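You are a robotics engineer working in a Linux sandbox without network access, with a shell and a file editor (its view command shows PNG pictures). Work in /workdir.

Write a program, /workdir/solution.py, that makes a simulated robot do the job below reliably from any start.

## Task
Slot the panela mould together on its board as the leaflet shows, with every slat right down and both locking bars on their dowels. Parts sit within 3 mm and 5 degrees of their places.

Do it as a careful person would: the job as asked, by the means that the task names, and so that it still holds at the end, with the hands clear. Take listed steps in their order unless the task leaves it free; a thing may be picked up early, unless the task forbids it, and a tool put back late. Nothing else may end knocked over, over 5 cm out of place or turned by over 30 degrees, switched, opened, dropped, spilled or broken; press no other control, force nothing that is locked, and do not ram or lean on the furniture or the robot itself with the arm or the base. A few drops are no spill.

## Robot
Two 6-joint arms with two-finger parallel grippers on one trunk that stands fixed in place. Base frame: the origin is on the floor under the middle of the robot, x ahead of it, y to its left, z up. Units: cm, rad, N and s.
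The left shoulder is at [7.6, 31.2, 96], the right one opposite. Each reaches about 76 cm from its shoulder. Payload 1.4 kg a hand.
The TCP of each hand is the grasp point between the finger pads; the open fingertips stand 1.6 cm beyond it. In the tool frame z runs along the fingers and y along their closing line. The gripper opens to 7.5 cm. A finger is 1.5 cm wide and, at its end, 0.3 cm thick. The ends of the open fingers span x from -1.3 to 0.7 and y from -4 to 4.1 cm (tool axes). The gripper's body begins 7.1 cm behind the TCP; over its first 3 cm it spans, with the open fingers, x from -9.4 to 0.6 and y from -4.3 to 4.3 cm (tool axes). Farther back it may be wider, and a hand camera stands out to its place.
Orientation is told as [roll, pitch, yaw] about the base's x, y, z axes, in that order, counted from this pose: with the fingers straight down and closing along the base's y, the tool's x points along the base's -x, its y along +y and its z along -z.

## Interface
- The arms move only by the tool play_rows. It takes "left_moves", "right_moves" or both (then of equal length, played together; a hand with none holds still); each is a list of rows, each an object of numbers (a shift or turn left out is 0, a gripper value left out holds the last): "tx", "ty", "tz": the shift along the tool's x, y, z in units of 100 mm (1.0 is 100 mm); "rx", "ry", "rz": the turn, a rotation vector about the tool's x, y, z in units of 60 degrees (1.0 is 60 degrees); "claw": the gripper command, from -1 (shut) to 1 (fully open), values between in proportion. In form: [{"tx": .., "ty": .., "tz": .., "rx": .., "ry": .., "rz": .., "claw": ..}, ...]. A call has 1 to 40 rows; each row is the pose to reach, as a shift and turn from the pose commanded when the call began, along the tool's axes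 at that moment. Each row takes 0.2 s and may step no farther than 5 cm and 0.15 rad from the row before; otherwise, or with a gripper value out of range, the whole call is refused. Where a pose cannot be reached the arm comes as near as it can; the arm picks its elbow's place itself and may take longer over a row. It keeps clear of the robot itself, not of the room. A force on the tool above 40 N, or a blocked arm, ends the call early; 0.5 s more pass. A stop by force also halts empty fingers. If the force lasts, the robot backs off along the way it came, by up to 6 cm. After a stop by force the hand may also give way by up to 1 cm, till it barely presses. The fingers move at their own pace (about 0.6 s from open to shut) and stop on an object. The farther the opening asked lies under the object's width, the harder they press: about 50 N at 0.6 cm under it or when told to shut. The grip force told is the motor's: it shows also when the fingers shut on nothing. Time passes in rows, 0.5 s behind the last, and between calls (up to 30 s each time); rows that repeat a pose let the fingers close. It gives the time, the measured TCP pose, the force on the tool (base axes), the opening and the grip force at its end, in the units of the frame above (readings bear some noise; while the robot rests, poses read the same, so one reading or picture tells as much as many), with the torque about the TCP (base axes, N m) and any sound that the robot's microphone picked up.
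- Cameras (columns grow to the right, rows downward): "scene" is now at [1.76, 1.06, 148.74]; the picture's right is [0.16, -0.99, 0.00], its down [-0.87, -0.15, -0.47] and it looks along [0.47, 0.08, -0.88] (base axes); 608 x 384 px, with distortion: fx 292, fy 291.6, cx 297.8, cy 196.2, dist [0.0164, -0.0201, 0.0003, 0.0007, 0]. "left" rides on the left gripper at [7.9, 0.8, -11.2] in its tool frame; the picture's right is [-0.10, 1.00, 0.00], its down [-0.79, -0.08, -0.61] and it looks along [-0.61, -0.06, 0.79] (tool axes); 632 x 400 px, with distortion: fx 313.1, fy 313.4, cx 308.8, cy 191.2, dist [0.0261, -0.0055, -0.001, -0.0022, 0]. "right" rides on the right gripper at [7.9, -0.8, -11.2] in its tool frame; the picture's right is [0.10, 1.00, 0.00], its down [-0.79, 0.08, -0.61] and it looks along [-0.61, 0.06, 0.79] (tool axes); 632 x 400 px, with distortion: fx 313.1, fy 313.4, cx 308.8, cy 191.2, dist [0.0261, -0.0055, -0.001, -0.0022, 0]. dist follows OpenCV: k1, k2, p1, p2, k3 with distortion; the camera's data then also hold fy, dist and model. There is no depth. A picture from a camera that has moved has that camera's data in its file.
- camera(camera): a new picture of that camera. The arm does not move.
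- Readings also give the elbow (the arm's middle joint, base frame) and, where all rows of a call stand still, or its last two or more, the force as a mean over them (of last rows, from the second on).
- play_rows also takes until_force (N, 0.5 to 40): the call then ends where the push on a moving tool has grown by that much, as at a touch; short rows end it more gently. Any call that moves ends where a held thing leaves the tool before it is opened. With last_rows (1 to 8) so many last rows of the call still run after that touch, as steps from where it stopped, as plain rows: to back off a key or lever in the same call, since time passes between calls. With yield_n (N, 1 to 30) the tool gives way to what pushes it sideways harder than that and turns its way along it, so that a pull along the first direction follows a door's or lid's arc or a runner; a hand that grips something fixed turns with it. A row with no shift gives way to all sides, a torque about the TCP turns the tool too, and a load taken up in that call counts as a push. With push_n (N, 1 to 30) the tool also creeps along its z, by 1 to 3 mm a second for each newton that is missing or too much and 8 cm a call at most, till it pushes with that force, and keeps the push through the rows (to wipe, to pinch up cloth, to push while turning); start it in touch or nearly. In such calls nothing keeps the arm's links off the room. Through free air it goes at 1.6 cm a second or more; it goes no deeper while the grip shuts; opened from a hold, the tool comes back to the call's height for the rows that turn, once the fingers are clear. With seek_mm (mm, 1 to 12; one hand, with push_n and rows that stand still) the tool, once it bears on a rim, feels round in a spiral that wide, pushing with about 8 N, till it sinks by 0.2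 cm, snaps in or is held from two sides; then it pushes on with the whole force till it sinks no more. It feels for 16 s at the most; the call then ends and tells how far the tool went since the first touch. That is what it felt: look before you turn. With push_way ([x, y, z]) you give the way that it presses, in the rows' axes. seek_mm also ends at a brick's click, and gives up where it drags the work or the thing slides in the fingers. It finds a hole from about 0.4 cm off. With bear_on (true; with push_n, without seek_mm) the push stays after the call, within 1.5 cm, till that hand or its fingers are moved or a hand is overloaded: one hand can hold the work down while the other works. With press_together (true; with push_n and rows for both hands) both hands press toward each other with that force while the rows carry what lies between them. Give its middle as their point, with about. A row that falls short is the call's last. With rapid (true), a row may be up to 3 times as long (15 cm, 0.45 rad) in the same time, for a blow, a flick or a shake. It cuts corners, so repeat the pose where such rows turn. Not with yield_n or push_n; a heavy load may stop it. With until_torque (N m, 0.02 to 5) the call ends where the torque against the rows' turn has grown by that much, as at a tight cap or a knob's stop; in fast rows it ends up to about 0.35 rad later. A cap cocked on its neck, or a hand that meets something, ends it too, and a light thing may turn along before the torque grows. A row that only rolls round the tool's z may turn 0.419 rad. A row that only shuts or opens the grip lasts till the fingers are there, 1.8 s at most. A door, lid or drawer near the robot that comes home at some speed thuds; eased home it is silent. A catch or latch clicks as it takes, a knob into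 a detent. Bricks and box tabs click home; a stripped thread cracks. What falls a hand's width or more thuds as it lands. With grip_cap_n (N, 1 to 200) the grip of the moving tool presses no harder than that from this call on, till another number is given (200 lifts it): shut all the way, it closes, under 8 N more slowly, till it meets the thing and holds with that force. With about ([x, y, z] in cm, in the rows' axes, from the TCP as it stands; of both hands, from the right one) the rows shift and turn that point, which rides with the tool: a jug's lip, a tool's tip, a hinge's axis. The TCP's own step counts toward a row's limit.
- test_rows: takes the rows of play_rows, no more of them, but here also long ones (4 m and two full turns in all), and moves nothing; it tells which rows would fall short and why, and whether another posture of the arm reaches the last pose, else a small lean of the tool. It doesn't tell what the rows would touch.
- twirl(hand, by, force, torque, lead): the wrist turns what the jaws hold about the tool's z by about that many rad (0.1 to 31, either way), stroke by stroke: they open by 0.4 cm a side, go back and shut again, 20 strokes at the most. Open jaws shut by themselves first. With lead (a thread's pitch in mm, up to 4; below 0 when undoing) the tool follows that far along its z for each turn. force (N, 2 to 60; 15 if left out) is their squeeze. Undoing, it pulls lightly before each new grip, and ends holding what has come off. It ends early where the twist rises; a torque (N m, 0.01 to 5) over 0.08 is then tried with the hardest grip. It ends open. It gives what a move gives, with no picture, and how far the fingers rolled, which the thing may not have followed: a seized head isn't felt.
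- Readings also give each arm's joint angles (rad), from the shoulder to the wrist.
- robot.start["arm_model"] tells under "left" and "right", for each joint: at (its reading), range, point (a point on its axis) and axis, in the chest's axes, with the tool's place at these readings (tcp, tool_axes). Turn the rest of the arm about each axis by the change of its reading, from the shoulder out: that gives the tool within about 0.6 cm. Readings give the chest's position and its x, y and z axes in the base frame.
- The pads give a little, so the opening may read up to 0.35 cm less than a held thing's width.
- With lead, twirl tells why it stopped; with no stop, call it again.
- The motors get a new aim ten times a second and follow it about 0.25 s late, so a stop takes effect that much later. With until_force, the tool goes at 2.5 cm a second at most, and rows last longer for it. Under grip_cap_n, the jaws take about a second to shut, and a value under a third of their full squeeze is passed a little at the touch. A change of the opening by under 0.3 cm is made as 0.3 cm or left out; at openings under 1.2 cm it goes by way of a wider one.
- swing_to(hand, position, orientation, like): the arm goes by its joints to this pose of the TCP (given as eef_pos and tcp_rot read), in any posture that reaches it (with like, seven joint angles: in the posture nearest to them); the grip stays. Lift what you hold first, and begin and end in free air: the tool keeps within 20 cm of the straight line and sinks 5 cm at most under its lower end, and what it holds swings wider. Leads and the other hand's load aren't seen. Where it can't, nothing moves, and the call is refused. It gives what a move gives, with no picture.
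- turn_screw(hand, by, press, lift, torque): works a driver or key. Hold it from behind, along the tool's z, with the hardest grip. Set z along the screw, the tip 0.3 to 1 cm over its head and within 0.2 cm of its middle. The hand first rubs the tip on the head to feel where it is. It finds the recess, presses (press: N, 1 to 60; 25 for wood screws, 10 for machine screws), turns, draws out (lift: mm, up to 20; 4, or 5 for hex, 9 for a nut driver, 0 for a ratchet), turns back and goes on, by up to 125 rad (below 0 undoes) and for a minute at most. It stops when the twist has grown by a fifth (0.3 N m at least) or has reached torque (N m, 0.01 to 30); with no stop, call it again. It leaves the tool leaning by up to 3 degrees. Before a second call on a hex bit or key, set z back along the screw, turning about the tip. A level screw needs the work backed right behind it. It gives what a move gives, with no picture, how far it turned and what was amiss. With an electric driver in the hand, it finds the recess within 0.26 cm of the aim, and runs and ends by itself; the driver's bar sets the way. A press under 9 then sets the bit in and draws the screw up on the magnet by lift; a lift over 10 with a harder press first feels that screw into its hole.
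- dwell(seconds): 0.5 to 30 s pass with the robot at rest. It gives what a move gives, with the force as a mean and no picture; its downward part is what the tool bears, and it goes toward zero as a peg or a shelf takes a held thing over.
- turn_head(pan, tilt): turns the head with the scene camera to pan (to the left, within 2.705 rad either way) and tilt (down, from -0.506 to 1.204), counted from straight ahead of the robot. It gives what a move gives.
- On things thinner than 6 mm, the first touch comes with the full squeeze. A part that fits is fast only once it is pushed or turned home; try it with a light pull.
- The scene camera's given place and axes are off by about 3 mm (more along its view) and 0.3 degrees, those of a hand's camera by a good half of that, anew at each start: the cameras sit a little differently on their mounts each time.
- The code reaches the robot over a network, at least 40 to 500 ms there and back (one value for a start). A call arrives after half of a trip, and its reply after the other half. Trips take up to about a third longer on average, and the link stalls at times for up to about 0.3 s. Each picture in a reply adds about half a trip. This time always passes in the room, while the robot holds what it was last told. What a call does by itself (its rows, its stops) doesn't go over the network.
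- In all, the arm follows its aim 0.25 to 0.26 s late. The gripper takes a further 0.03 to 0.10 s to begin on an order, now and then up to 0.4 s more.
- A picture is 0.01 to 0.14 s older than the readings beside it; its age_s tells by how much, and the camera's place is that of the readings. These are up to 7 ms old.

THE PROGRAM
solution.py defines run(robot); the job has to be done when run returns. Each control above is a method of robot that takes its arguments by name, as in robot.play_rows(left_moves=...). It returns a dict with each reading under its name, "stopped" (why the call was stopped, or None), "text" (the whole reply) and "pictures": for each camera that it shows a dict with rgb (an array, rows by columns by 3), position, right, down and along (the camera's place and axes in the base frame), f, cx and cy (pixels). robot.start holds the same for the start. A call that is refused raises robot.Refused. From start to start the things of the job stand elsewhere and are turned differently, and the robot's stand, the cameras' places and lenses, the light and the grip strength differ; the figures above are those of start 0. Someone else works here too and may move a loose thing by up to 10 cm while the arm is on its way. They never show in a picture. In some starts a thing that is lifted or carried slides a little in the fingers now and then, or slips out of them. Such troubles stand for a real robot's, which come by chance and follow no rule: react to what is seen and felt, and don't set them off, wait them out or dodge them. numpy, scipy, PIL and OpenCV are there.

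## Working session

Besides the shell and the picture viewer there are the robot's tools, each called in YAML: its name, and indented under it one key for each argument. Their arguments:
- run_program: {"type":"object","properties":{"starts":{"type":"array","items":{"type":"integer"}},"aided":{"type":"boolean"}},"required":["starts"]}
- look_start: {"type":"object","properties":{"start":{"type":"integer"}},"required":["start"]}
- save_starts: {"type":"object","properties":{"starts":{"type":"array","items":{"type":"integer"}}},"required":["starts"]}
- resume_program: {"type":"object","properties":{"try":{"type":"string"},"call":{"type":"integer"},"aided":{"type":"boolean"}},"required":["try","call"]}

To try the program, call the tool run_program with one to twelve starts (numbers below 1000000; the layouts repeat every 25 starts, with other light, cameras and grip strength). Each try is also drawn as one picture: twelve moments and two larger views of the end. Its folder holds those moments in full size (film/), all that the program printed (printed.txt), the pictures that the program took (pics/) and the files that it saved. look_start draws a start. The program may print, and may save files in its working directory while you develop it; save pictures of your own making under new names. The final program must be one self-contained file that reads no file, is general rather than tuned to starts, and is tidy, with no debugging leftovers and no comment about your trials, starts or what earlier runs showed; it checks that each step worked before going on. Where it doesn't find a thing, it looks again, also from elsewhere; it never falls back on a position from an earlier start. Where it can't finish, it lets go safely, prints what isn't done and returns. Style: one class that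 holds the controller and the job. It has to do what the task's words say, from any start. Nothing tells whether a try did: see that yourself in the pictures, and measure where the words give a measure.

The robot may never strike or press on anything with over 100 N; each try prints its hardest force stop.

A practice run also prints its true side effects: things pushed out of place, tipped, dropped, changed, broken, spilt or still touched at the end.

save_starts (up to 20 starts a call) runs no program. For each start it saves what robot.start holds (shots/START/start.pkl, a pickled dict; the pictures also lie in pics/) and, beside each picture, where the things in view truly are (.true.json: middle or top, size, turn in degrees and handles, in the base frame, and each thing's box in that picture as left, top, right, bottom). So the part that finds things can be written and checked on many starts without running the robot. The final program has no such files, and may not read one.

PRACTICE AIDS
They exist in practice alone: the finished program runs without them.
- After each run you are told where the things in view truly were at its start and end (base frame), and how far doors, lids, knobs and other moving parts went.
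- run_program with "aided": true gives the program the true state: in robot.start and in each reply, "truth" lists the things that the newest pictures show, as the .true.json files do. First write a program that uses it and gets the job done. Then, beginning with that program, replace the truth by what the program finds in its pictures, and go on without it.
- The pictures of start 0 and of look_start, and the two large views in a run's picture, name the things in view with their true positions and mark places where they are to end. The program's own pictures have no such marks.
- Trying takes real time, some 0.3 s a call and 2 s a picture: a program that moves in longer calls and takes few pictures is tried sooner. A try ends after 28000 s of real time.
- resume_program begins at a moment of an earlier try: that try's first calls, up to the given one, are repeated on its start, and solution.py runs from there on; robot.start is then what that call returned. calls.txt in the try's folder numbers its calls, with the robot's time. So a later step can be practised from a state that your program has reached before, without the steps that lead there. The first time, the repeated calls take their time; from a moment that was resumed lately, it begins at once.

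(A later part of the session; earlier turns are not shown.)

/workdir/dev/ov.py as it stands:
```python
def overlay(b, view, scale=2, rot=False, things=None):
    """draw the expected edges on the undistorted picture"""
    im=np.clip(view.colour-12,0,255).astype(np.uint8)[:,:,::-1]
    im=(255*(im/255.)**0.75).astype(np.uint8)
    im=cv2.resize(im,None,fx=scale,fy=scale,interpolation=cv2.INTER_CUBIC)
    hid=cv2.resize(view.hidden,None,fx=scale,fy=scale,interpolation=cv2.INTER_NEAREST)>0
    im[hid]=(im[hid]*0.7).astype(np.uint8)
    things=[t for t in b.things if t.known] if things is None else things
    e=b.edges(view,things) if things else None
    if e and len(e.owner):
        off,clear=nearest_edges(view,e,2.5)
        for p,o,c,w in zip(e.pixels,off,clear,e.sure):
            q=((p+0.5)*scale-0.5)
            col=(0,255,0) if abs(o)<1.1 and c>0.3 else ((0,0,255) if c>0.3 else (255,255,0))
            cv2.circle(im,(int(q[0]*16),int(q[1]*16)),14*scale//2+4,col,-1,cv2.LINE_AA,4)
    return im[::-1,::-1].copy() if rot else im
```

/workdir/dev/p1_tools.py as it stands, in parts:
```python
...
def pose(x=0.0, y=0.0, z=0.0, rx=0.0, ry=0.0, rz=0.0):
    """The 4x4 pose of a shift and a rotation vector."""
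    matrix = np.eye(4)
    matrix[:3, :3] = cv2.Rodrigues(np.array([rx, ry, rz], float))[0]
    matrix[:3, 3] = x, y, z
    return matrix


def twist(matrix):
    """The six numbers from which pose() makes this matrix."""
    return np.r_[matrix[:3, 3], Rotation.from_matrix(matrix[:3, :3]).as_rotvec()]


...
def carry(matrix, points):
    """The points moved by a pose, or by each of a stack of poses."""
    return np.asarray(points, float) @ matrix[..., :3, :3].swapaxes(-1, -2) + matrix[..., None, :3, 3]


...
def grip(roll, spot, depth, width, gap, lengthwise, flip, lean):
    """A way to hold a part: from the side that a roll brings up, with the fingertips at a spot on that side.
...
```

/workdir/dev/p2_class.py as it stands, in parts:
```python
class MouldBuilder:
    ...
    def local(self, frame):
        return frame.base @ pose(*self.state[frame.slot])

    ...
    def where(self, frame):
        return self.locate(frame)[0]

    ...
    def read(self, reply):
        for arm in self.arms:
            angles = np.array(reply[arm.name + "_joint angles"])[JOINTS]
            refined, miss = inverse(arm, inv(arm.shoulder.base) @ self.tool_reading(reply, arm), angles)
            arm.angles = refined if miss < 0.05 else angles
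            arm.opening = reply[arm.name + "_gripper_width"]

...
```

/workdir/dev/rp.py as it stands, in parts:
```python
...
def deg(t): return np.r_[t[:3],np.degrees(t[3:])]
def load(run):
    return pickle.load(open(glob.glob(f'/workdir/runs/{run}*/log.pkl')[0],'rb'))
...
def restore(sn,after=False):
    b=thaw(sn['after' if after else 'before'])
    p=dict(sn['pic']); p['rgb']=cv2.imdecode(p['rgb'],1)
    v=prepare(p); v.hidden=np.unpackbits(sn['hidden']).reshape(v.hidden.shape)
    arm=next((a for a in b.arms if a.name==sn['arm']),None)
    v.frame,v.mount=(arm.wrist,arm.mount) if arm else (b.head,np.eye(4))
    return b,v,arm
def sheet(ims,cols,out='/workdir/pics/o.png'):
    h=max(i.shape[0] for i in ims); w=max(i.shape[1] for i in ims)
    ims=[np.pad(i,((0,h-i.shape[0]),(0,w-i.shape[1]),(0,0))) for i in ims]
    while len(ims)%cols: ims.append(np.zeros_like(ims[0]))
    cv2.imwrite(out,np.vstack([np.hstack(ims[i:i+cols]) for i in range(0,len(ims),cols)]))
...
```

View /workdir/pics/o.png

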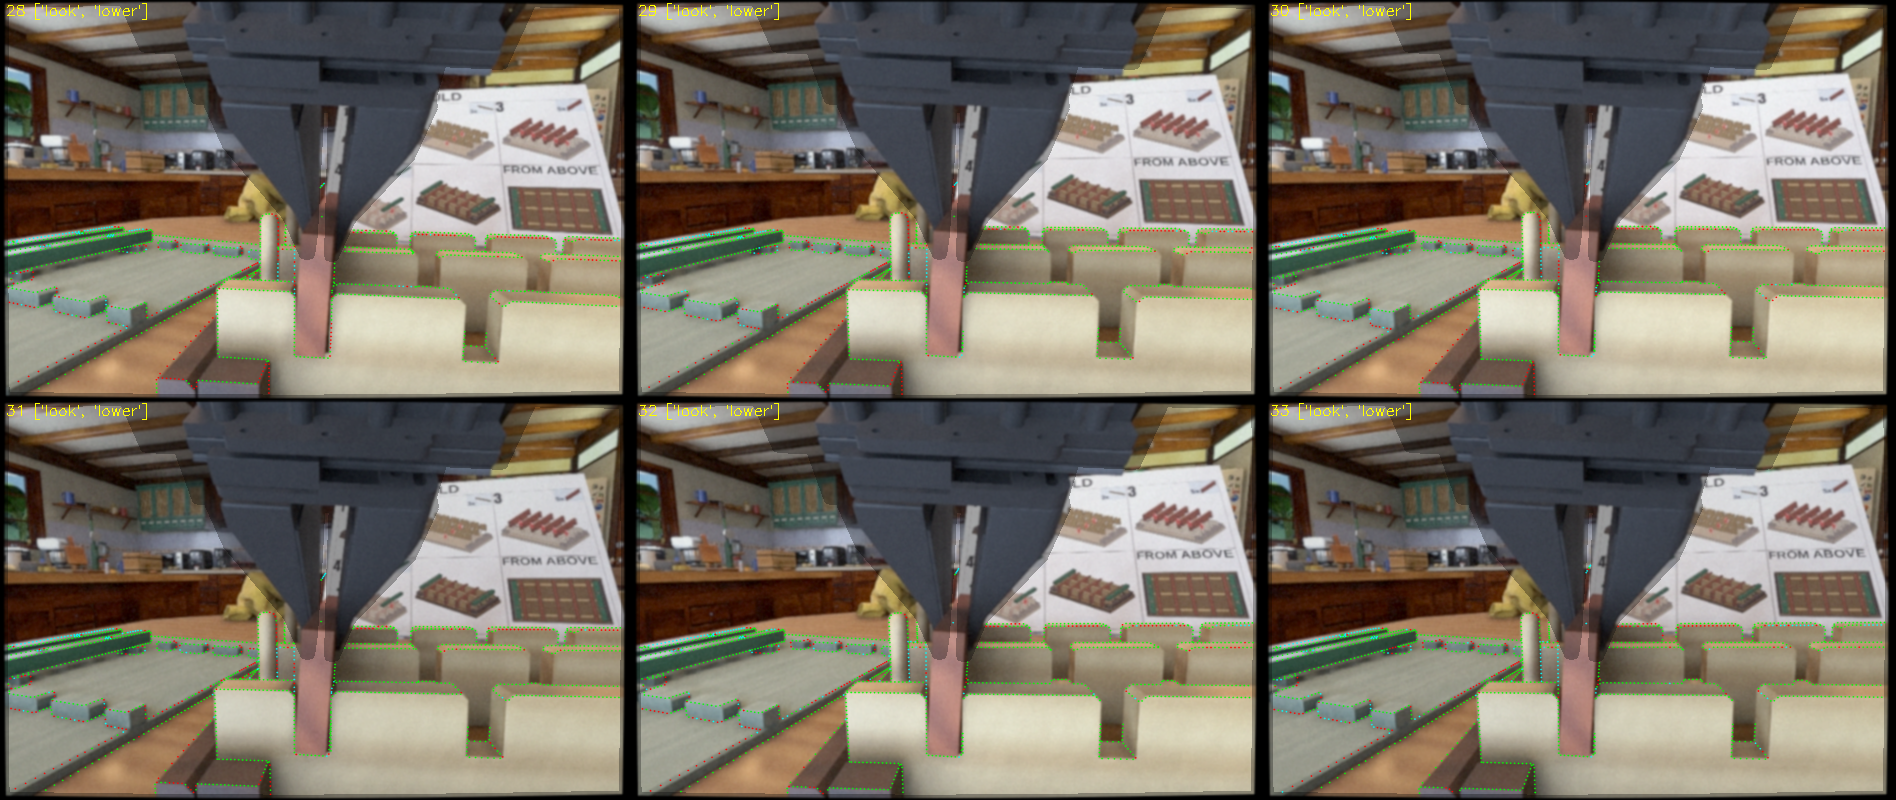

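```bash
cd /workdir/dev; cat > held.py <<'EOF'
exec(open('rp.py').read())
def cmp(b,sn,arm):
    part=arm.held
    tb=[t for t in sn['truth'] if t['name']=='mould board']; 
    if not tb: return None
    tb=tb[0]; B=pose(*tb['centre'][:2],tb['foot_top_z'][0],rz=np.radians(tb['yaw']))
    rel=inv(b.where(b.board))@b.where(part)
    c=[t for t in sn['truth'] if t['name']==part.name]
    if not c: return None
    tp=min(c,key=lambda t:norm(carry(inv(B),[t['centre']])[0]-rel[:3,3]))
    d=rel[:3,3]-carry(inv(B),[tp['centre']])[0]
    R=pose(rz=np.arctan2(rel[1,0],rel[0,0]))[:3,:3]
    inh=deg(twist(b.local(part)@arm.grip.tool))
    return R.T@d,np.degrees(np.arcsin(-rel[2,0])),tp['tilt'],inh,rel[2,3],tp
if sys.argv[0].endswith('held.py'):
    L=load(sys.argv[1])
    for i in range(int(sys.argv[2]),int(sys.argv[3])):
        sn=L['snaps'][i]; b,v,arm=restore(sn,True)
        if arm and arm.held and (r:=cmp(b,sn,arm)):
            print(i,sn['n'],arm.held.name[:5],'err',r[0],f'pitch {r[1]:.1f} tilt {r[2]} z {r[4]:.1f}','inhand',r[3][[0,2,4]],f'lean {np.degrees(np.arccos(-arm.grip.tool[2,2])):.0f}')
    print(r[5] if r else '')
EOF
python3 held.py 007_start1 26 36; python3 held.py 007_start4 24 75 | cut -c1-150
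```

```text
27 167 cross err [-1.33  0.05  0.46] pitch 3.8 tilt 1 z 9.5 inhand [ 0.41 -1.51  1.96] lean 45
28 182 cross err [-1.19 -0.    0.77] pitch -2.6 tilt 4 z 6.9 inhand [ 0.19 -1.47 -0.6 ] lean 45
29 191 cross err [-1.22 -0.05  0.86] pitch -2.1 tilt 4 z 6.8 inhand [ 0.16 -1.47 -0.83] lean 45
30 200 cross err [-1.15 -0.05  0.85] pitch -2.2 tilt 4 z 6.8 inhand [ 0.13 -1.47 -1.01] lean 45
31 209 cross err [-1.03 -0.07  1.24] pitch -5.3 tilt 4 z 7.0 inhand [ 0.07 -1.51 -4.08] lean 45
32 225 cross err [-1.03 -0.08  1.31] pitch -5.4 tilt 4 z 7.1 inhand [ 0.1  -1.63 -5.09] lean 45
33 227 cross err [-1.05 -0.09  1.45] pitch -6.4 tilt 4 z 7.2 inhand [ 0.09 -1.72 -6.1 ] lean 45
34 235 cross err [-0.99 -0.18  1.11] pitch -3.7 tilt 4 z 6.9 inhand [ 0.26 -1.47 -7.46] lean 45
35 244 cross err [-0.98 -0.16  1.02] pitch -3.1 tilt 4 z 6.8 inhand [ 0.27 -1.41 -6.99] lean 45
{'name': 'cross slat', 'centre': [50.1, 18.6, 80.3], 'size': [16.4, 1.0, 4.0], 'yaw': 10.0, 'tilt': 4, 'foot_top_z': [78.3, 82.3]}
24 149 cross err [ 0.09  0.07 -0.13] pitch 0.9 tilt 1 z 9.6 inhand [-0.15 -0.12 -0.44] lean 30
25 153 cross err [ 0.04 -0.02 -0.11] pitch 0.1 tilt 0 z 6.4 inhand [-0.16 -0.12 -0.47] lean 30
26 165 cross err [-0.02  0.02 -0.  ] pitch 0.1 tilt 0 z 3.8 inhand [-0.11 -0.21 -0.28] lean 30
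30 185 cross err [-0.44  0.04 -0.04] pitch 2.8 tilt 0 z 10.0 inhand [ 0.3  -0.35  1.83] lean 30
31 194 cross err [-0.07  0.1   0.31] pitch -3.5 tilt 2 z 6.6 inhand [ 0.04 -0.33 -1.62] lean 30
32 203 cross err [-0.05  0.17  0.36] pitch -2.7 tilt 2 z 6.3 inhand [ 0.03 -0.34 -1.69] lean 30
33 212 cross err [0.02 0.18 0.37] pitch -2.7 tilt 2 z 6.3 inhand [ 0.04 -0.36 -1.76] lean 30
34 221 cross err [0.   0.18 0.37] pitch -2.6 tilt 2 z 6.3 inhand [ 0.04 -0.36 -1.73] lean 30
35 237 cross err [-0.13  0.19  0.34] pitch -1.6 tilt 1 z 6.1 inhand [ 0.02 -0.38 -0.59] lean 30
36 239 cross err [-0.09  0.2   0.32] pitch -1.5 tilt 1 z 6.1 inhand [ 0.02 -0.36 -0.34] lean 30
37 247 cross err [-0.19  0.19  0.36] pitch -0.0 tilt 2 z 6.3 inhand [ 0.02 -0.36 -0.48] lean 30
38 256 cross err [-0.11  0.18  0.36] pitch 0.0 tilt 2 z 6.3 inhand [ 0.02 -0.35 -0.52] lean 30
39 265 cross err [-0.11  0.18  0.35] pitch 0.1 tilt 2 z 6.3 inhand [ 0.02 -0.34 -0.53] lean 30
40 274 cross err [-0.19  0.18  0.34] pitch 0.1 tilt 2 z 6.2 inhand [ 0.02 -0.33 -0.54] lean 30
41 290 cross err [-0.14  0.14  0.27] pitch -1.1 tilt 0 z 6.1 inhand [ 0.03 -0.3  -1.94] lean 30
42 292 cross err [-0.19  0.04  0.26] pitch -1.1 tilt 0 z 6.1 inhand [ 0.02 -0.28 -1.89] lean 30
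43 296 cross err [-0.18  0.    0.3 ] pitch 0.3 tilt 2 z 6.2 inhand [ 0.02 -0.3  -2.05] lean 30
44 306 cross err [-0.14 -0.02  0.18] pitch -0.5 tilt 1 z 5.8 inhand [ 0.04 -0.21 -3.41] lean 30
45 308 cross err [-0.12 -0.04  0.15] pitch -0.4 tilt 1 z 5.7 inhand [ 0.04 -0.17 -3.43] lean 30
49 328 cross err [-0.03 -0.03 -0.04] pitch 1.2 tilt 1 z 9.7 inhand [ 0.16 -0.01  0.3 ] lean 30
50 338 cross err [-0.08 -0.06 -0.07] pitch -0.2 tilt 1 z 6.2 inhand [ 0.15 -0.02 -0.16] lean 30
51 343 cross err [-0.11 -0.08 -0.07] pitch 1.0 tilt 0 z 3.7 inhand [ 0.25 -0.1   0.9 ] lean 30
57 369 cross err [ 0.04 -0.04 -0.08] pitch 1.0 tilt 0 z 10.3 inhand [0.47 0.41 1.56] lean 25
58 375 cross err [-0.43 -0.01 -0.17] pitch 3.6 tilt 1 z 6.1 inhand [0.76 0.19 4.91] lean 25
59 384 cross err [-0.43 -0.05 -0.34] pitch 2.5 tilt 2 z 5.8 inhand [0.69 0.41 4.8 ] lean 25
60 393 cross err [-0.42 -0.09 -0.45] pitch 2.5 tilt 2 z 5.8 inhand [0.7  0.49 5.27] lean 25
61 402 cross err [-0.4  -0.09 -0.46] pitch 2.0 tilt 2 z 6.1 inhand [0.69 0.5  5.14] lean 25
62 418 cross err [-0.22 -0.08 -0.32] pitch 2.1 tilt 1 z 3.6 inhand [0.57 0.41 6.54] lean 25
66 440 cross err [-0.04  0.06  0.05] pitch -0.1 tilt 1 z 10.0 inhand [-0.06 -0.25 -1.17] lean 40
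67 446 cross err [-0.1  -0.07  0.05] pitch 0.5 tilt 1 z 6.2 inhand [-0.06 -0.26 -1.15] lean 40
68 455 cross err [-0.07 -0.08  0.03] pitch 0.6 tilt 1 z 5.7 inhand [-0.06 -0.24 -0.98] lean 40
69 457 cross err [-0.11 -0.09  0.01] pitch 0.5 tilt 1 z 6.1 inhand [-0.06 -0.22 -0.86] lean 40
70 464 cross err [-0.11 -0.02 -0.  ] pitch 0.1 tilt 0 z 3.8 inhand [-0.01 -0.25 -0.54] lean 40
74 488 cross err [-0.4  -0.03 -0.46] pitch 4.2 tilt 1 z 9.4 inhand [ 0.22 -0.14  2.64] lean 30
{'name': 'cross slat', 'centre': [55.4, 1.3, 84.4], 'size': [16.4, 1.0, 4.0], 'yaw': 0.0, 'tilt': 1, 'foot_top_z': [82.2, 86.5]}
```

```bash
cd /workdir/runs; cat 007_start2/printed.txt | sed -n '/#95 STOPPED/,/#150/p' | cut -c1-200 | head -32; cat 007_start2/printed.txt | grep -A9 'locking bar by' | head -24 | cut -c1-200
```

```text
   #95 STOPPED stopped in row 9 (left hand): the held thing left the tool; the commanded pose is now the measured one
Setback: a long slat slipped out of the fingers
   sync #96 left False [ -1.51 -19.39  -8.61   2.76  -0.79  -1.2 ]
  [17] #100 t=161 l recover<advance lr0.64/58 cr0.75/9 bb0.83/137 ls0.84/21 ls0.85/34 cs0.79/27 cs0.73/6 cs0.68/4 cs0.57/4 cs0.60/7 lb0.75/9 cpu0.5
   hunt #102 long slat [ 0.85 83.38] [52.48 31.21 76.83] [-90.32  -0.24   4.92] ([52.7, 31.2, 76.8], 5.0, 90)
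== #102 t=166 long slat by left to board [ 0.  -6.2  0. ] grip [  2.7   -0.99   1.76  39.04 -39.04  83.72] cost 7.87 
  [18] #102 t=166 l recover<advance lr0.65/59 bb0.78/50 ls0.86/47 ls0.92/32 ls0.85/83 lb0.91/29 lb0.90/32 cpu8.4
  [19] #105 t=182 l look<pick lr0.67/56 ls0.98/143 lb0.70/25 cpu0.2
  [20] #107 t=184 l look<pick lr0.80/52 ls0.94/172 lb0.67/9 cpu0.2
   #108 MOVED long slat rack [52.5 38.9 -8.5] [52.7 37.8 -8.4]
   #117 MOVED long slat rack [52.7 37.8 -8.4] [52.9 36.3 -8.5]
   grip #121 long slat 4.96 [ 0.81 -0.02 -1.45]
Setback: the fingers missed a long slat
   sync #124 left True [  4.82 -52.37  51.19 -27.33  -8.06   8.9 ]
   find #128 long rack 0.75
  [21] #128 t=213 h survey<regroup lr0.79/28 cr0.80/36 bb0.74/50 ls0.90/34 ls0.88/37 cs0.92/23 cs0.92/23 cs0.91/23 cs0.92/23 cs0.89/21 lb0.81/13 lb0.29/9 cpu3.0
  [22] #131 t=222 l recover<advance lr0.44/69 cr0.79/8 bb0.82/133 ls0.82/19 ls0.85/30 cs0.80/24 cs0.74/6 cs0.69/4 cs0.57/4 cs0.60/7 lb0.92/27 lb0.07/10 cpu0.4
   hunt #133 long slat [ 0.96 71.88] [53.04 28.6  76.85] [-89.68   0.04   5.08] ([53.2, 28.7, 76.8], 5.0, 90)
== #133 t=227 long slat by left to board [ 0.  -6.2  0. ] grip [ -8.25  -1.31   0.    89.44 -11.77 -11.77] cost 3.66 HANDOVER
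  [23] #133 t=227 l recover<advance lr0.37/55 bb0.74/40 ls0.89/45 ls0.90/30 ls0.96/72 lb0.90/39 lb0.11/24 cpu18.7
  [24] #136 t=250 l look<pick lr0.36/65 bb0.72/60 ls0.83/37 ls0.95/41 ls0.97/96 lb0.93/39 lb0.24/44 cpu0.4
  [25] #138 t=253 l look<pick lr0.42/61 bb0.69/43 ls0.78/22 ls0.88/20 ls0.98/103 lb0.87/27 lb0.20/31 cpu0.3
   grip #146 long slat 3.92 [-0.06 -0.04 -0.05]
  [26] #149 t=271 l look<carry_out bb0.60/7 ls0.58/5 ls0.94/78 cpu0.7
  [27] #151 t=279 r look<pick lr0.61/35 cr0.74/38 bb0.76/42 ls0.82/69 ls0.92/90 ls0.83/119 cs0.85/25 cs0.91/28 cs0.92/37 cs0.88/22 lb0.63/8 cpu1.1
  [28] #153 t=282 r look<pick lr0.60/35 cr0.67/18 bb0.71/59 ls0.83/52 ls0.90/49 ls0.88/111 cs0.85/34 cs0.93/35 cs0.93/42 cs0.81/14 lb0.49/6 cpu0.5
   grip #164 long slat 4.2 [-0.04 -0.08  0.04]
  [29] #170 t=309 r look<lower cr0.57/14 bb0.87/70 ls0.57/6 ls0.89/116 cs0.81/11 cs0.75/6 cpu0.5
  [30] #172 t=311 r look<lower cr0.35/8 bb0.80/89 ls0.80/41 ls0.36/4 ls0.85/114 cs0.84/17 cs0.65/4 cpu1.2
   over #173 [-0.05 -0.01  2.02 -0.89 -0.08  0.03] m0.85/114 true [[0.3 0.  2.1]] yaw 0.0 tilt 1
   blocked #177 long slat [1.47 1.57]
   pressed #180 [-0.08  0.08  0.89 -0.15  2.67 -0.16] m0.86/96 true [[-0.1  0.   0.9]] yaw 0.0 tilt 3
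== #509 t=777 locking bar by left to board [13.1  0.  90. ] grip [ -2.66   0.     1.07   0.   -35.     0.  ] cost 0.98 
  [79] #509 t=777 r place<carry_out cr0.71/76 bb0.67/70 ls0.93/62 ls0.96/61 ls0.96/67 cs0.79/10 cs0.75/20 cs0.80/45 cs0.81/43 cs0.81/33 cpu2.1
  [80] #514 t=791 l look<pick lr0.64/63 bb0.89/46 ls0.83/17 cs0.64/6 lb0.95/37 lb0.11/35 cpu0.3
  [81] #516 t=793 l look<pick lr0.65/75 bb0.84/31 ls0.81/15 cs0.46/5 lb0.92/49 lb0.20/29 cpu0.3
   grip #525 locking bar 3.2 [-0.48  0.32 -0.53]
Setback: the fingers missed a locking bar
   find #531 cross rack 0.76
== #531 t=812 locking bar by left to board [13.1  0.  90. ] grip [ -2.66   0.     1.07   0.   -35.     0.  ] cost 0.98 
  [82] #531 t=812 h survey<regroup lr0.78/34 cr0.76/51 bb0.67/46 ls0.90/26 ls0.92/30 ls0.88/30 cs0.58/12 cs0.63/13 cs0.59/13 cs0.71/18 cs0.64/13 lb0.81/13 lb0.31/9 cpu4.3
  [83] #534 t=822 l look<pick lr0.59/63 bb0.89/40 ls0.83/17 cs0.62/7 lb0.95/37 lb0.08/35 cpu0.3
  [84] #536 t=824 l look<pick lr0.58/75 bb0.83/26 ls0.68/10 lb0.94/48 lb0.28/31 cpu0.3
   grip #543 locking bar 3.2 [-0.42  0.1  -0.51]
Setback: the fingers missed a locking bar
   find #549 cross rack 0.76
  [85] #549 t=841 h survey<regroup lr0.77/35 cr0.76/51 bb0.65/46 ls0.90/26 ls0.92/30 ls0.88/30 cs0.65/12 cs0.63/13 cs0.59/13 cs0.69/16 cs0.62/13 lb0.36/9 cpu3.1
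  [86] #552 t=850 l recover<advance lr0.63/89 cr0.73/11 bb0.73/65 ls0.69/8 ls0.93/55 ls0.92/38 cs0.46/15 cs0.54/14 cs0.64/13 cs0.78/7 cs0.76/7 lb0.09/42 cpu0.6
   hunt #554 locking bar [ 0.93 45.47] [52.35 41.16 76.59] [ 3.42 -0.54  5.3 ] ([52.5, 41.2, 76.8], 5.0, 0)
== #554 t=854 locking bar by left to board [13.1  0.  90. ] grip [ -2.66   0.     1.07   0.   -35.     0.  ] cost 0.99 
  [87] #554 t=854 l recover<advance lr0.56/72 bb0.83/18 lb0.93/45 lb0.28/48 cpu3.5
  [88] #557 t=864 l look<pick lr0.65/63 bb0.86/41 ls0.86/17 cs0.65/6 lb0.95/37 lb0.05/33 cpu0.3
  [89] #559 t=866 l look<pick lr0.67/79 bb0.80/26 ls0.69/10 lb0.93/48 lb0.38/33 cpu0.3
   grip #566 locking bar 3.2 [-0.17  0.14 -0.48]
Setback: the fingers missed a locking bar
  [90] #572 t=883 h survey<regroup lr0.85/34 cr0.76/51 bb0.64/46 ls0.90/26 ls0.92/30 ls0.88/30 cs0.69/12 cs0.63/13 cs0.59/13 cs0.69/16 cs0.62/13 lb0.43/9 cpu0.3
```

```bash
cd /workdir/runs; cat 007_start1/printed.txt | sed -n '/#794 /,$p' | grep -v 'look<lower' | cut -c1-160 | sed -n '4,14p;24,60p'
```

```text
  [91] #801 t=959 h survey<regroup lr0.73/38 cr0.74/39 bb0.80/47 ls0.90/37 ls0.94/39 ls0.89/43 cs0.61/37 cs0.90/24 cs0.90/25 cs0.88/26 cs0.86/23 lb0.82/13 lb0.7
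  [92] #810 t=981 r recover<advance cr0.75/35 cs0.93/28 cs0.90/54 cpu0.2
   hunt #812 cross slat [ 0.43 41.94] [ 33.64 -42.69  72.59] [ 40.34  43.16 -58.96] ([49.8, -33.6, 77.3], -2.0, 0)
  [93] #812 t=985 r recover<advance lr0.83/14 cr0.84/37 bb0.50/24 ls0.59/14 ls0.73/15 ls0.74/24 cs0.67/5 cs0.69/13 cs0.88/31 cpu2.9
  [94] #815 t=992 h survey<recover lr0.70/38 cr0.71/39 bb0.78/47 ls0.94/36 ls0.94/39 ls0.88/43 cs0.89/24 cs0.83/25 cs0.89/26 cs0.86/23 lb0.82/13 lb0.78/13 cpu0.
   hunt #816 cross slat [ 0.64 24.96] [ 34.12 -40.16  77.63] [-18.91 -14.26  95.65] ([49.8, -33.6, 77.3], -2.0, 0)
  [95] #816 t=992 h recover<advance lr0.68/38 cr0.72/39 bb0.77/47 ls0.94/37 ls0.94/39 ls0.90/43 cs0.89/24 cs0.83/25 cs0.89/26 cs0.85/23 lb0.82/13 lb0.78/13 cpu1
  [96] #818 t=998 r recover<advance cr0.75/75 cs0.90/24 cs0.95/61 cs0.90/54 cs0.88/45 cpu0.3
   hunt #820 cross slat [ 0.55 27.8 ] [ 33.67 -38.99  73.25] [-22.96  -8.28  93.64] ([49.8, -33.6, 77.3], -2.0, 0)
== #820 t=1003 cross slat by right to board [-10.8   0.   90. ] grip [ -3.98   0.     1.84   0.   -45.     0.  ] cost 2.95 
  [97] #820 t=1003 r recover<advance lr0.73/14 cr0.85/56 bb0.45/39 ls0.54/9 ls0.87/27 cs0.55/28 cs0.84/11 cs0.86/20 cs0.85/44 cs0.92/45 lb0.77/10 lb0.30/10 cpu1
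   pressed #882 [-0.1   0.07  1.93 -0.5  -0.47 -0.17] m0.80/26 true [[0.1  0.15 2.2 ]] yaw 90.0 tilt 3
   pressed #884 [-0.08 -0.01  1.79 -0.44  0.42 -0.77] m0.76/32 true [[0.1  0.15 2.  ]] yaw 90.0 tilt 2
   released #889 [ 0.01  0.05  0.   -0.28  0.05 -0.01] m0.82/22 true [[0.1  0.15 0.  ]] yaw 90.0 tilt 0
== #889 t=1117 cross slat by right to board [-5.4  0.  90. ] grip [ -3.07   0.     1.91   0.   -40.     0.  ] cost 1.28 
  [109] #889 t=1117 r place<carry_out lr0.72/67 bb0.64/36 ls0.79/78 ls0.87/46 ls0.93/46 cs0.82/22 lb0.77/21 lb0.78/17 cpu9.6
  [110] #891 t=1132 r look<pick cr0.65/68 bb0.73/60 ls0.80/19 ls0.67/9 cs0.90/20 cs0.82/38 cs0.93/37 cpu0.3
  [111] #893 t=1134 r look<pick cr0.69/113 bb0.71/54 ls0.62/18 ls0.44/6 cs0.94/52 cs0.91/52 cs0.92/43 cpu0.4
   grip #903 cross slat 0.9 [-0.   -0.04  0.12]
   over #918 [ 0.02 -0.04  2.39  0.06 -0.4  -0.06] m0.66/39 true [[-0.05  0.09  2.8 ]] yaw 90.0 tilt 1
   pressed #925 [-0.08  0.04  0.02  0.24 -0.04 -0.25] m0.78/30 true [[-0.05  0.09  0.1 ]] yaw 89.0 tilt 1
   released #930 [-0.02  0.06 -0.    0.31 -0.   -0.12] m0.86/25 true [[-0.05  0.09  0.  ]] yaw 90.0 tilt 0
== #930 t=1181 cross slat by right to board [ 0.  0. 90.] grip [ -2.83   0.     2.02   0.   -30.     0.  ] cost 0.76 
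  [115] #930 t=1181 r place<carry_out lr0.76/45 bb0.68/80 ls0.90/76 ls0.87/97 ls0.92/99 cs0.85/36 cs0.86/25 lb0.77/14 lb0.77/10 cpu10.5
  [116] #933 t=1198 r look<pick cr0.69/103 bb0.69/35 ls0.65/12 cs0.80/21 cs0.86/40 cpu0.6
  [117] #935 t=1200 r look<pick cr0.65/126 bb0.76/29 ls0.66/10 cs0.81/55 cs0.80/48 cpu0.6
   grip #947 cross slat 0.9 [-0.04 -0.    0.22]
   over #965 [ 0.05 -0.02  2.31 -0.14 -0.27 -0.19] m0.65/33 true [[0.  0.  2.5]] yaw 89.0 tilt 1
   pressed #971 [-0.17 -0.01  0.    0.06  0.58  0.09] m0.77/32 true [[0.  0.  0.1]] yaw 89.0 tilt 1
   released #976 [ 0.04 -0.    0.    0.11  0.04 -0.07] m0.64/28 true [[0. 0. 0.]] yaw 89.0 tilt 0
== #976 t=1250 cross slat by right to board [ 5.4  0.  90. ] grip [ -3.38   0.     2.1    0.   -20.     0.  ] cost 0.34 
  [122] #976 t=1250 r place<carry_out lr0.75/33 cr0.77/16 bb0.78/97 ls0.91/68 ls0.89/91 ls0.92/125 cs0.82/38 cs0.76/43 cs0.64/28 lb0.75/10 lb0.75/6 cpu11.0
  [123] #978 t=1266 r look<pick cr0.76/128 bb0.81/19 cs0.88/22 cpu0.2
  [124] #980 t=1268 r look<pick cr0.69/116 bb0.83/14 cs0.81/56 cpu0.4
   grip #990 cross slat 0.94 [0.01 0.08 0.21]
   over #1001 [-0.04  0.01  2.21  0.27  0.1   0.12] m0.72/36 true [[0.06 0.01 2.3 ]] yaw 90.0 tilt 2
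   blocked #1005 cross slat [1.86 1.84]
   pressed #1007 [ 0.31  0.06  2.14 -0.01 -1.36 -0.18] m0.66/38 true [[0.28 0.07 2.1 ]] yaw 90.0 tilt 1
   pressed #1009 [ 0.41  0.04  2.02 -0.11 -0.43 -0.33] m0.66/41 true [[0.38 0.05 2.  ]] yaw 89.0 tilt 0
   over #1018 [-0.07  0.04  2.26  0.13  0.42  0.03] m0.71/39 true [[-0.13  0.04  2.2 ]] yaw 90.0 tilt 1
   blocked #1020 cross slat [1.61 1.51]
   pressed #1023 [-0.01  0.    0.05  0.37  0.43 -0.19] m0.86/26 true [[0.08 0.11 0.  ]] yaw 90.0 tilt 1
   released #1028 [-0.05  0.03 -0.22 -0.53  2.27  0.11] m0.73/34 true [[0.08 0.11 0.  ]] yaw 90.0 tilt 0
Setback: a cross slat is not right down in its place
  [132] #1028 t=1337 r place<carry_out lr0.68/34 cr0.63/33 bb0.82/90 ls0.90/53 ls0.91/82 ls0.95/104 cs0.78/22 cs0.71/44 cs0.74/48 cs0.73/34 lb0.66/5 cpu1.0
   find #1031 cross rack 0.73
  [133] #1031 t=1345 h survey<regroup lr0.70/38 cr0.73/54 bb0.78/47 ls0.91/32 ls0.91/33 ls0.92/36 cs0.67/14 cs0.58/15 cs0.36/33 lb0.82/13 lb0.84/13 cpu3.2
  [134] #1034 t=1356 l recover<advance cr0.70/44 bb0.89/73 ls0.89/57 ls0.85/56 ls0.86/49 cs0.42/34 cs0.63/3 cs0.65/24 cpu0.5
```

```bash
cd /workdir/runs; grep -h -A3 'inspect<build' 007_start3/printed.txt 007_start4/printed.txt | cut -c1-170 | head -24;  cd ../dev; python3 rp.py 007_start3 1.0 3 90 91 92
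```

```text
  [92] #559 t=1024 l inspect<build lr0.61/32 cr0.78/14 bb0.79/43 ls0.85/49 ls0.92/63 ls0.94/52 cs0.63/29 cs0.66/29 cs0.62/32 cs0.67/48 cs0.77/45 lb0.78/32 lb0.71/20 cpu0.
  [93] #562 t=1040 r look<inspect lr0.72/47 bb0.64/51 ls0.88/60 ls0.91/65 ls0.95/70 cs0.77/35 cs0.79/36 cs0.72/31 cs0.62/27 cs0.17/15 lb0.64/30 lb0.76/37 cpu1.2
   released #563 [0.11 0.11 0.29 5.23 1.7  1.27] m0.50/26 true [[0.18 0.12 0.  ]] yaw 91.0 tilt 0
Giving up: no cross slat can be brought to its place
  [94] #563 t=1040 r inspect<build lr0.72/47 bb0.64/51 ls0.88/60 ls0.91/65 ls0.95/70 cs0.77/35 cs0.79/36 cs0.72/31 cs0.62/27 cs0.50/26 lb0.64/30 lb0.76/37 cpu3.2
Not done: 1 of 5 cross slats are not in place.
                                                                                                                                                                          
real 1490 t 1052 calls 564 pics 95 seated [3, 4, 2] #71blocked; #85blocked; #119blocked; #334stop:stopped in row 8 (right h; #334regroup cross slat:a cross slat slipped o
--
  [103] #668 t=1056 l inspect<build lr0.73/38 cr0.72/34 bb0.71/52 ls0.91/51 ls0.95/67 ls0.93/59 cs0.68/29 cs0.68/25 cs0.80/36 cs0.86/48 lb0.84/37 lb0.67/30 cpu0.3
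  [104] #671 t=1070 r look<inspect lr0.77/47 cr0.73/20 bb0.46/74 ls0.92/57 ls0.90/66 ls0.92/56 cs0.79/37 cs0.72/30 cs0.65/28 cs0.37/22 lb0.70/25 lb0.71/36 cpu1.2
   released #672 [ 0.01  0.02  0.    0.89 -0.01  0.03] m0.54/19 true [[0. 0. 0.]] yaw 91.0 tilt 0
  [105] #672 t=1070 r inspect<build lr0.77/47 cr0.73/20 bb0.46/74 ls0.92/57 ls0.90/66 ls0.92/56 cs0.79/37 cs0.72/30 cs0.65/28 cs0.54/19 lb0.70/25 lb0.71/36 cpu0.3
  [106] #676 t=1086 l recover<advance lr0.66/20 cr0.66/15 bb0.83/51 ls0.85/47 ls0.80/30 ls0.87/62 cs0.61/37 cs0.63/39 cs0.67/28 cs0.70/14 lb0.62/7 lb0.73/32 cpu0.6
   hunt #678 cross slat [ 0.55 32.16] [67.56  6.68 81.4 ] [-59.66 -12.16  98.96] ([55.7, 6.9, 78.3], 1.0, 0)
  [107] #678 t=1091 l recover<advance lr0.80/80 bb0.61/34 ls0.86/56 ls0.84/67 ls0.73/20 cs0.11/13 cs0.65/23 cs0.78/18 cs0.74/7 lb0.87/45 cpu3.5
```

View /workdir/pics/o.png

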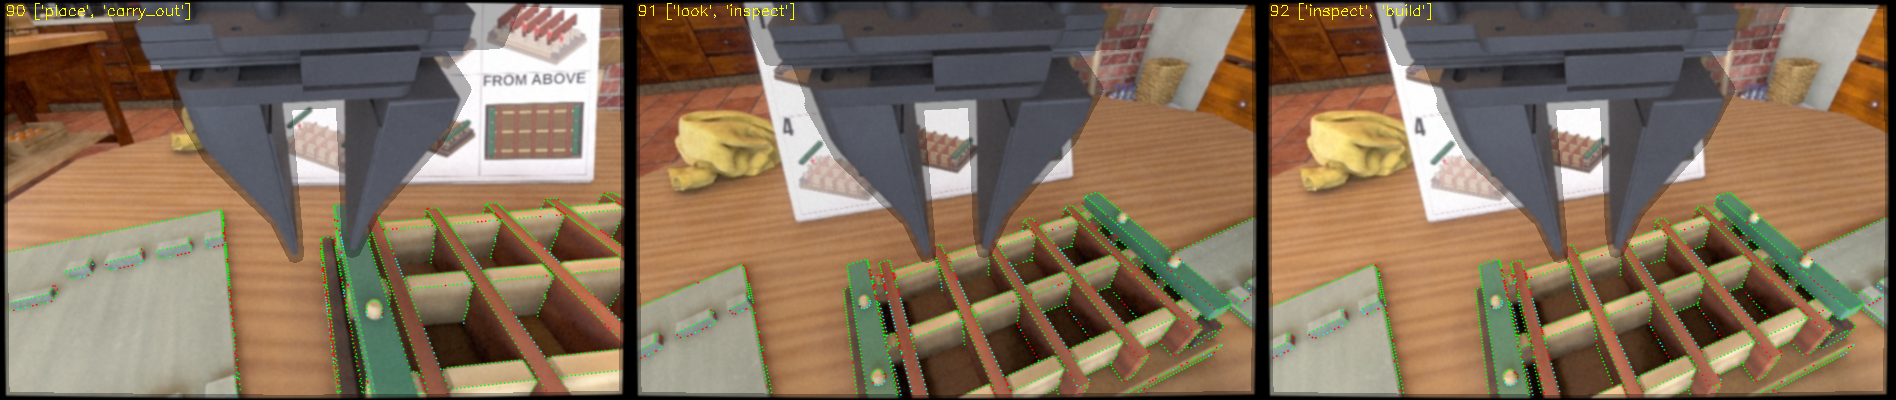

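```bash
cd /workdir/dev; cat > /tmp/v.py <<'EOF'
exec(open('/workdir/dev/rp.py').read())
ims=[]
for run,i,after in (('007_start1',27,0),('007_start1',27,1),('007_start4',30,0),('007_start4',30,1),('007_start4',74,0),('007_start4',74,1)):
    L=load(run); b,v,arm=restore(L['snaps'][i],after)
    im=overlay(b,v,3,True,[arm.held]); ims.append(im[540:1200,830:1110])
sheet(ims,6)
EOF
python3 /tmp/v.py
```

```text
(no output)
```

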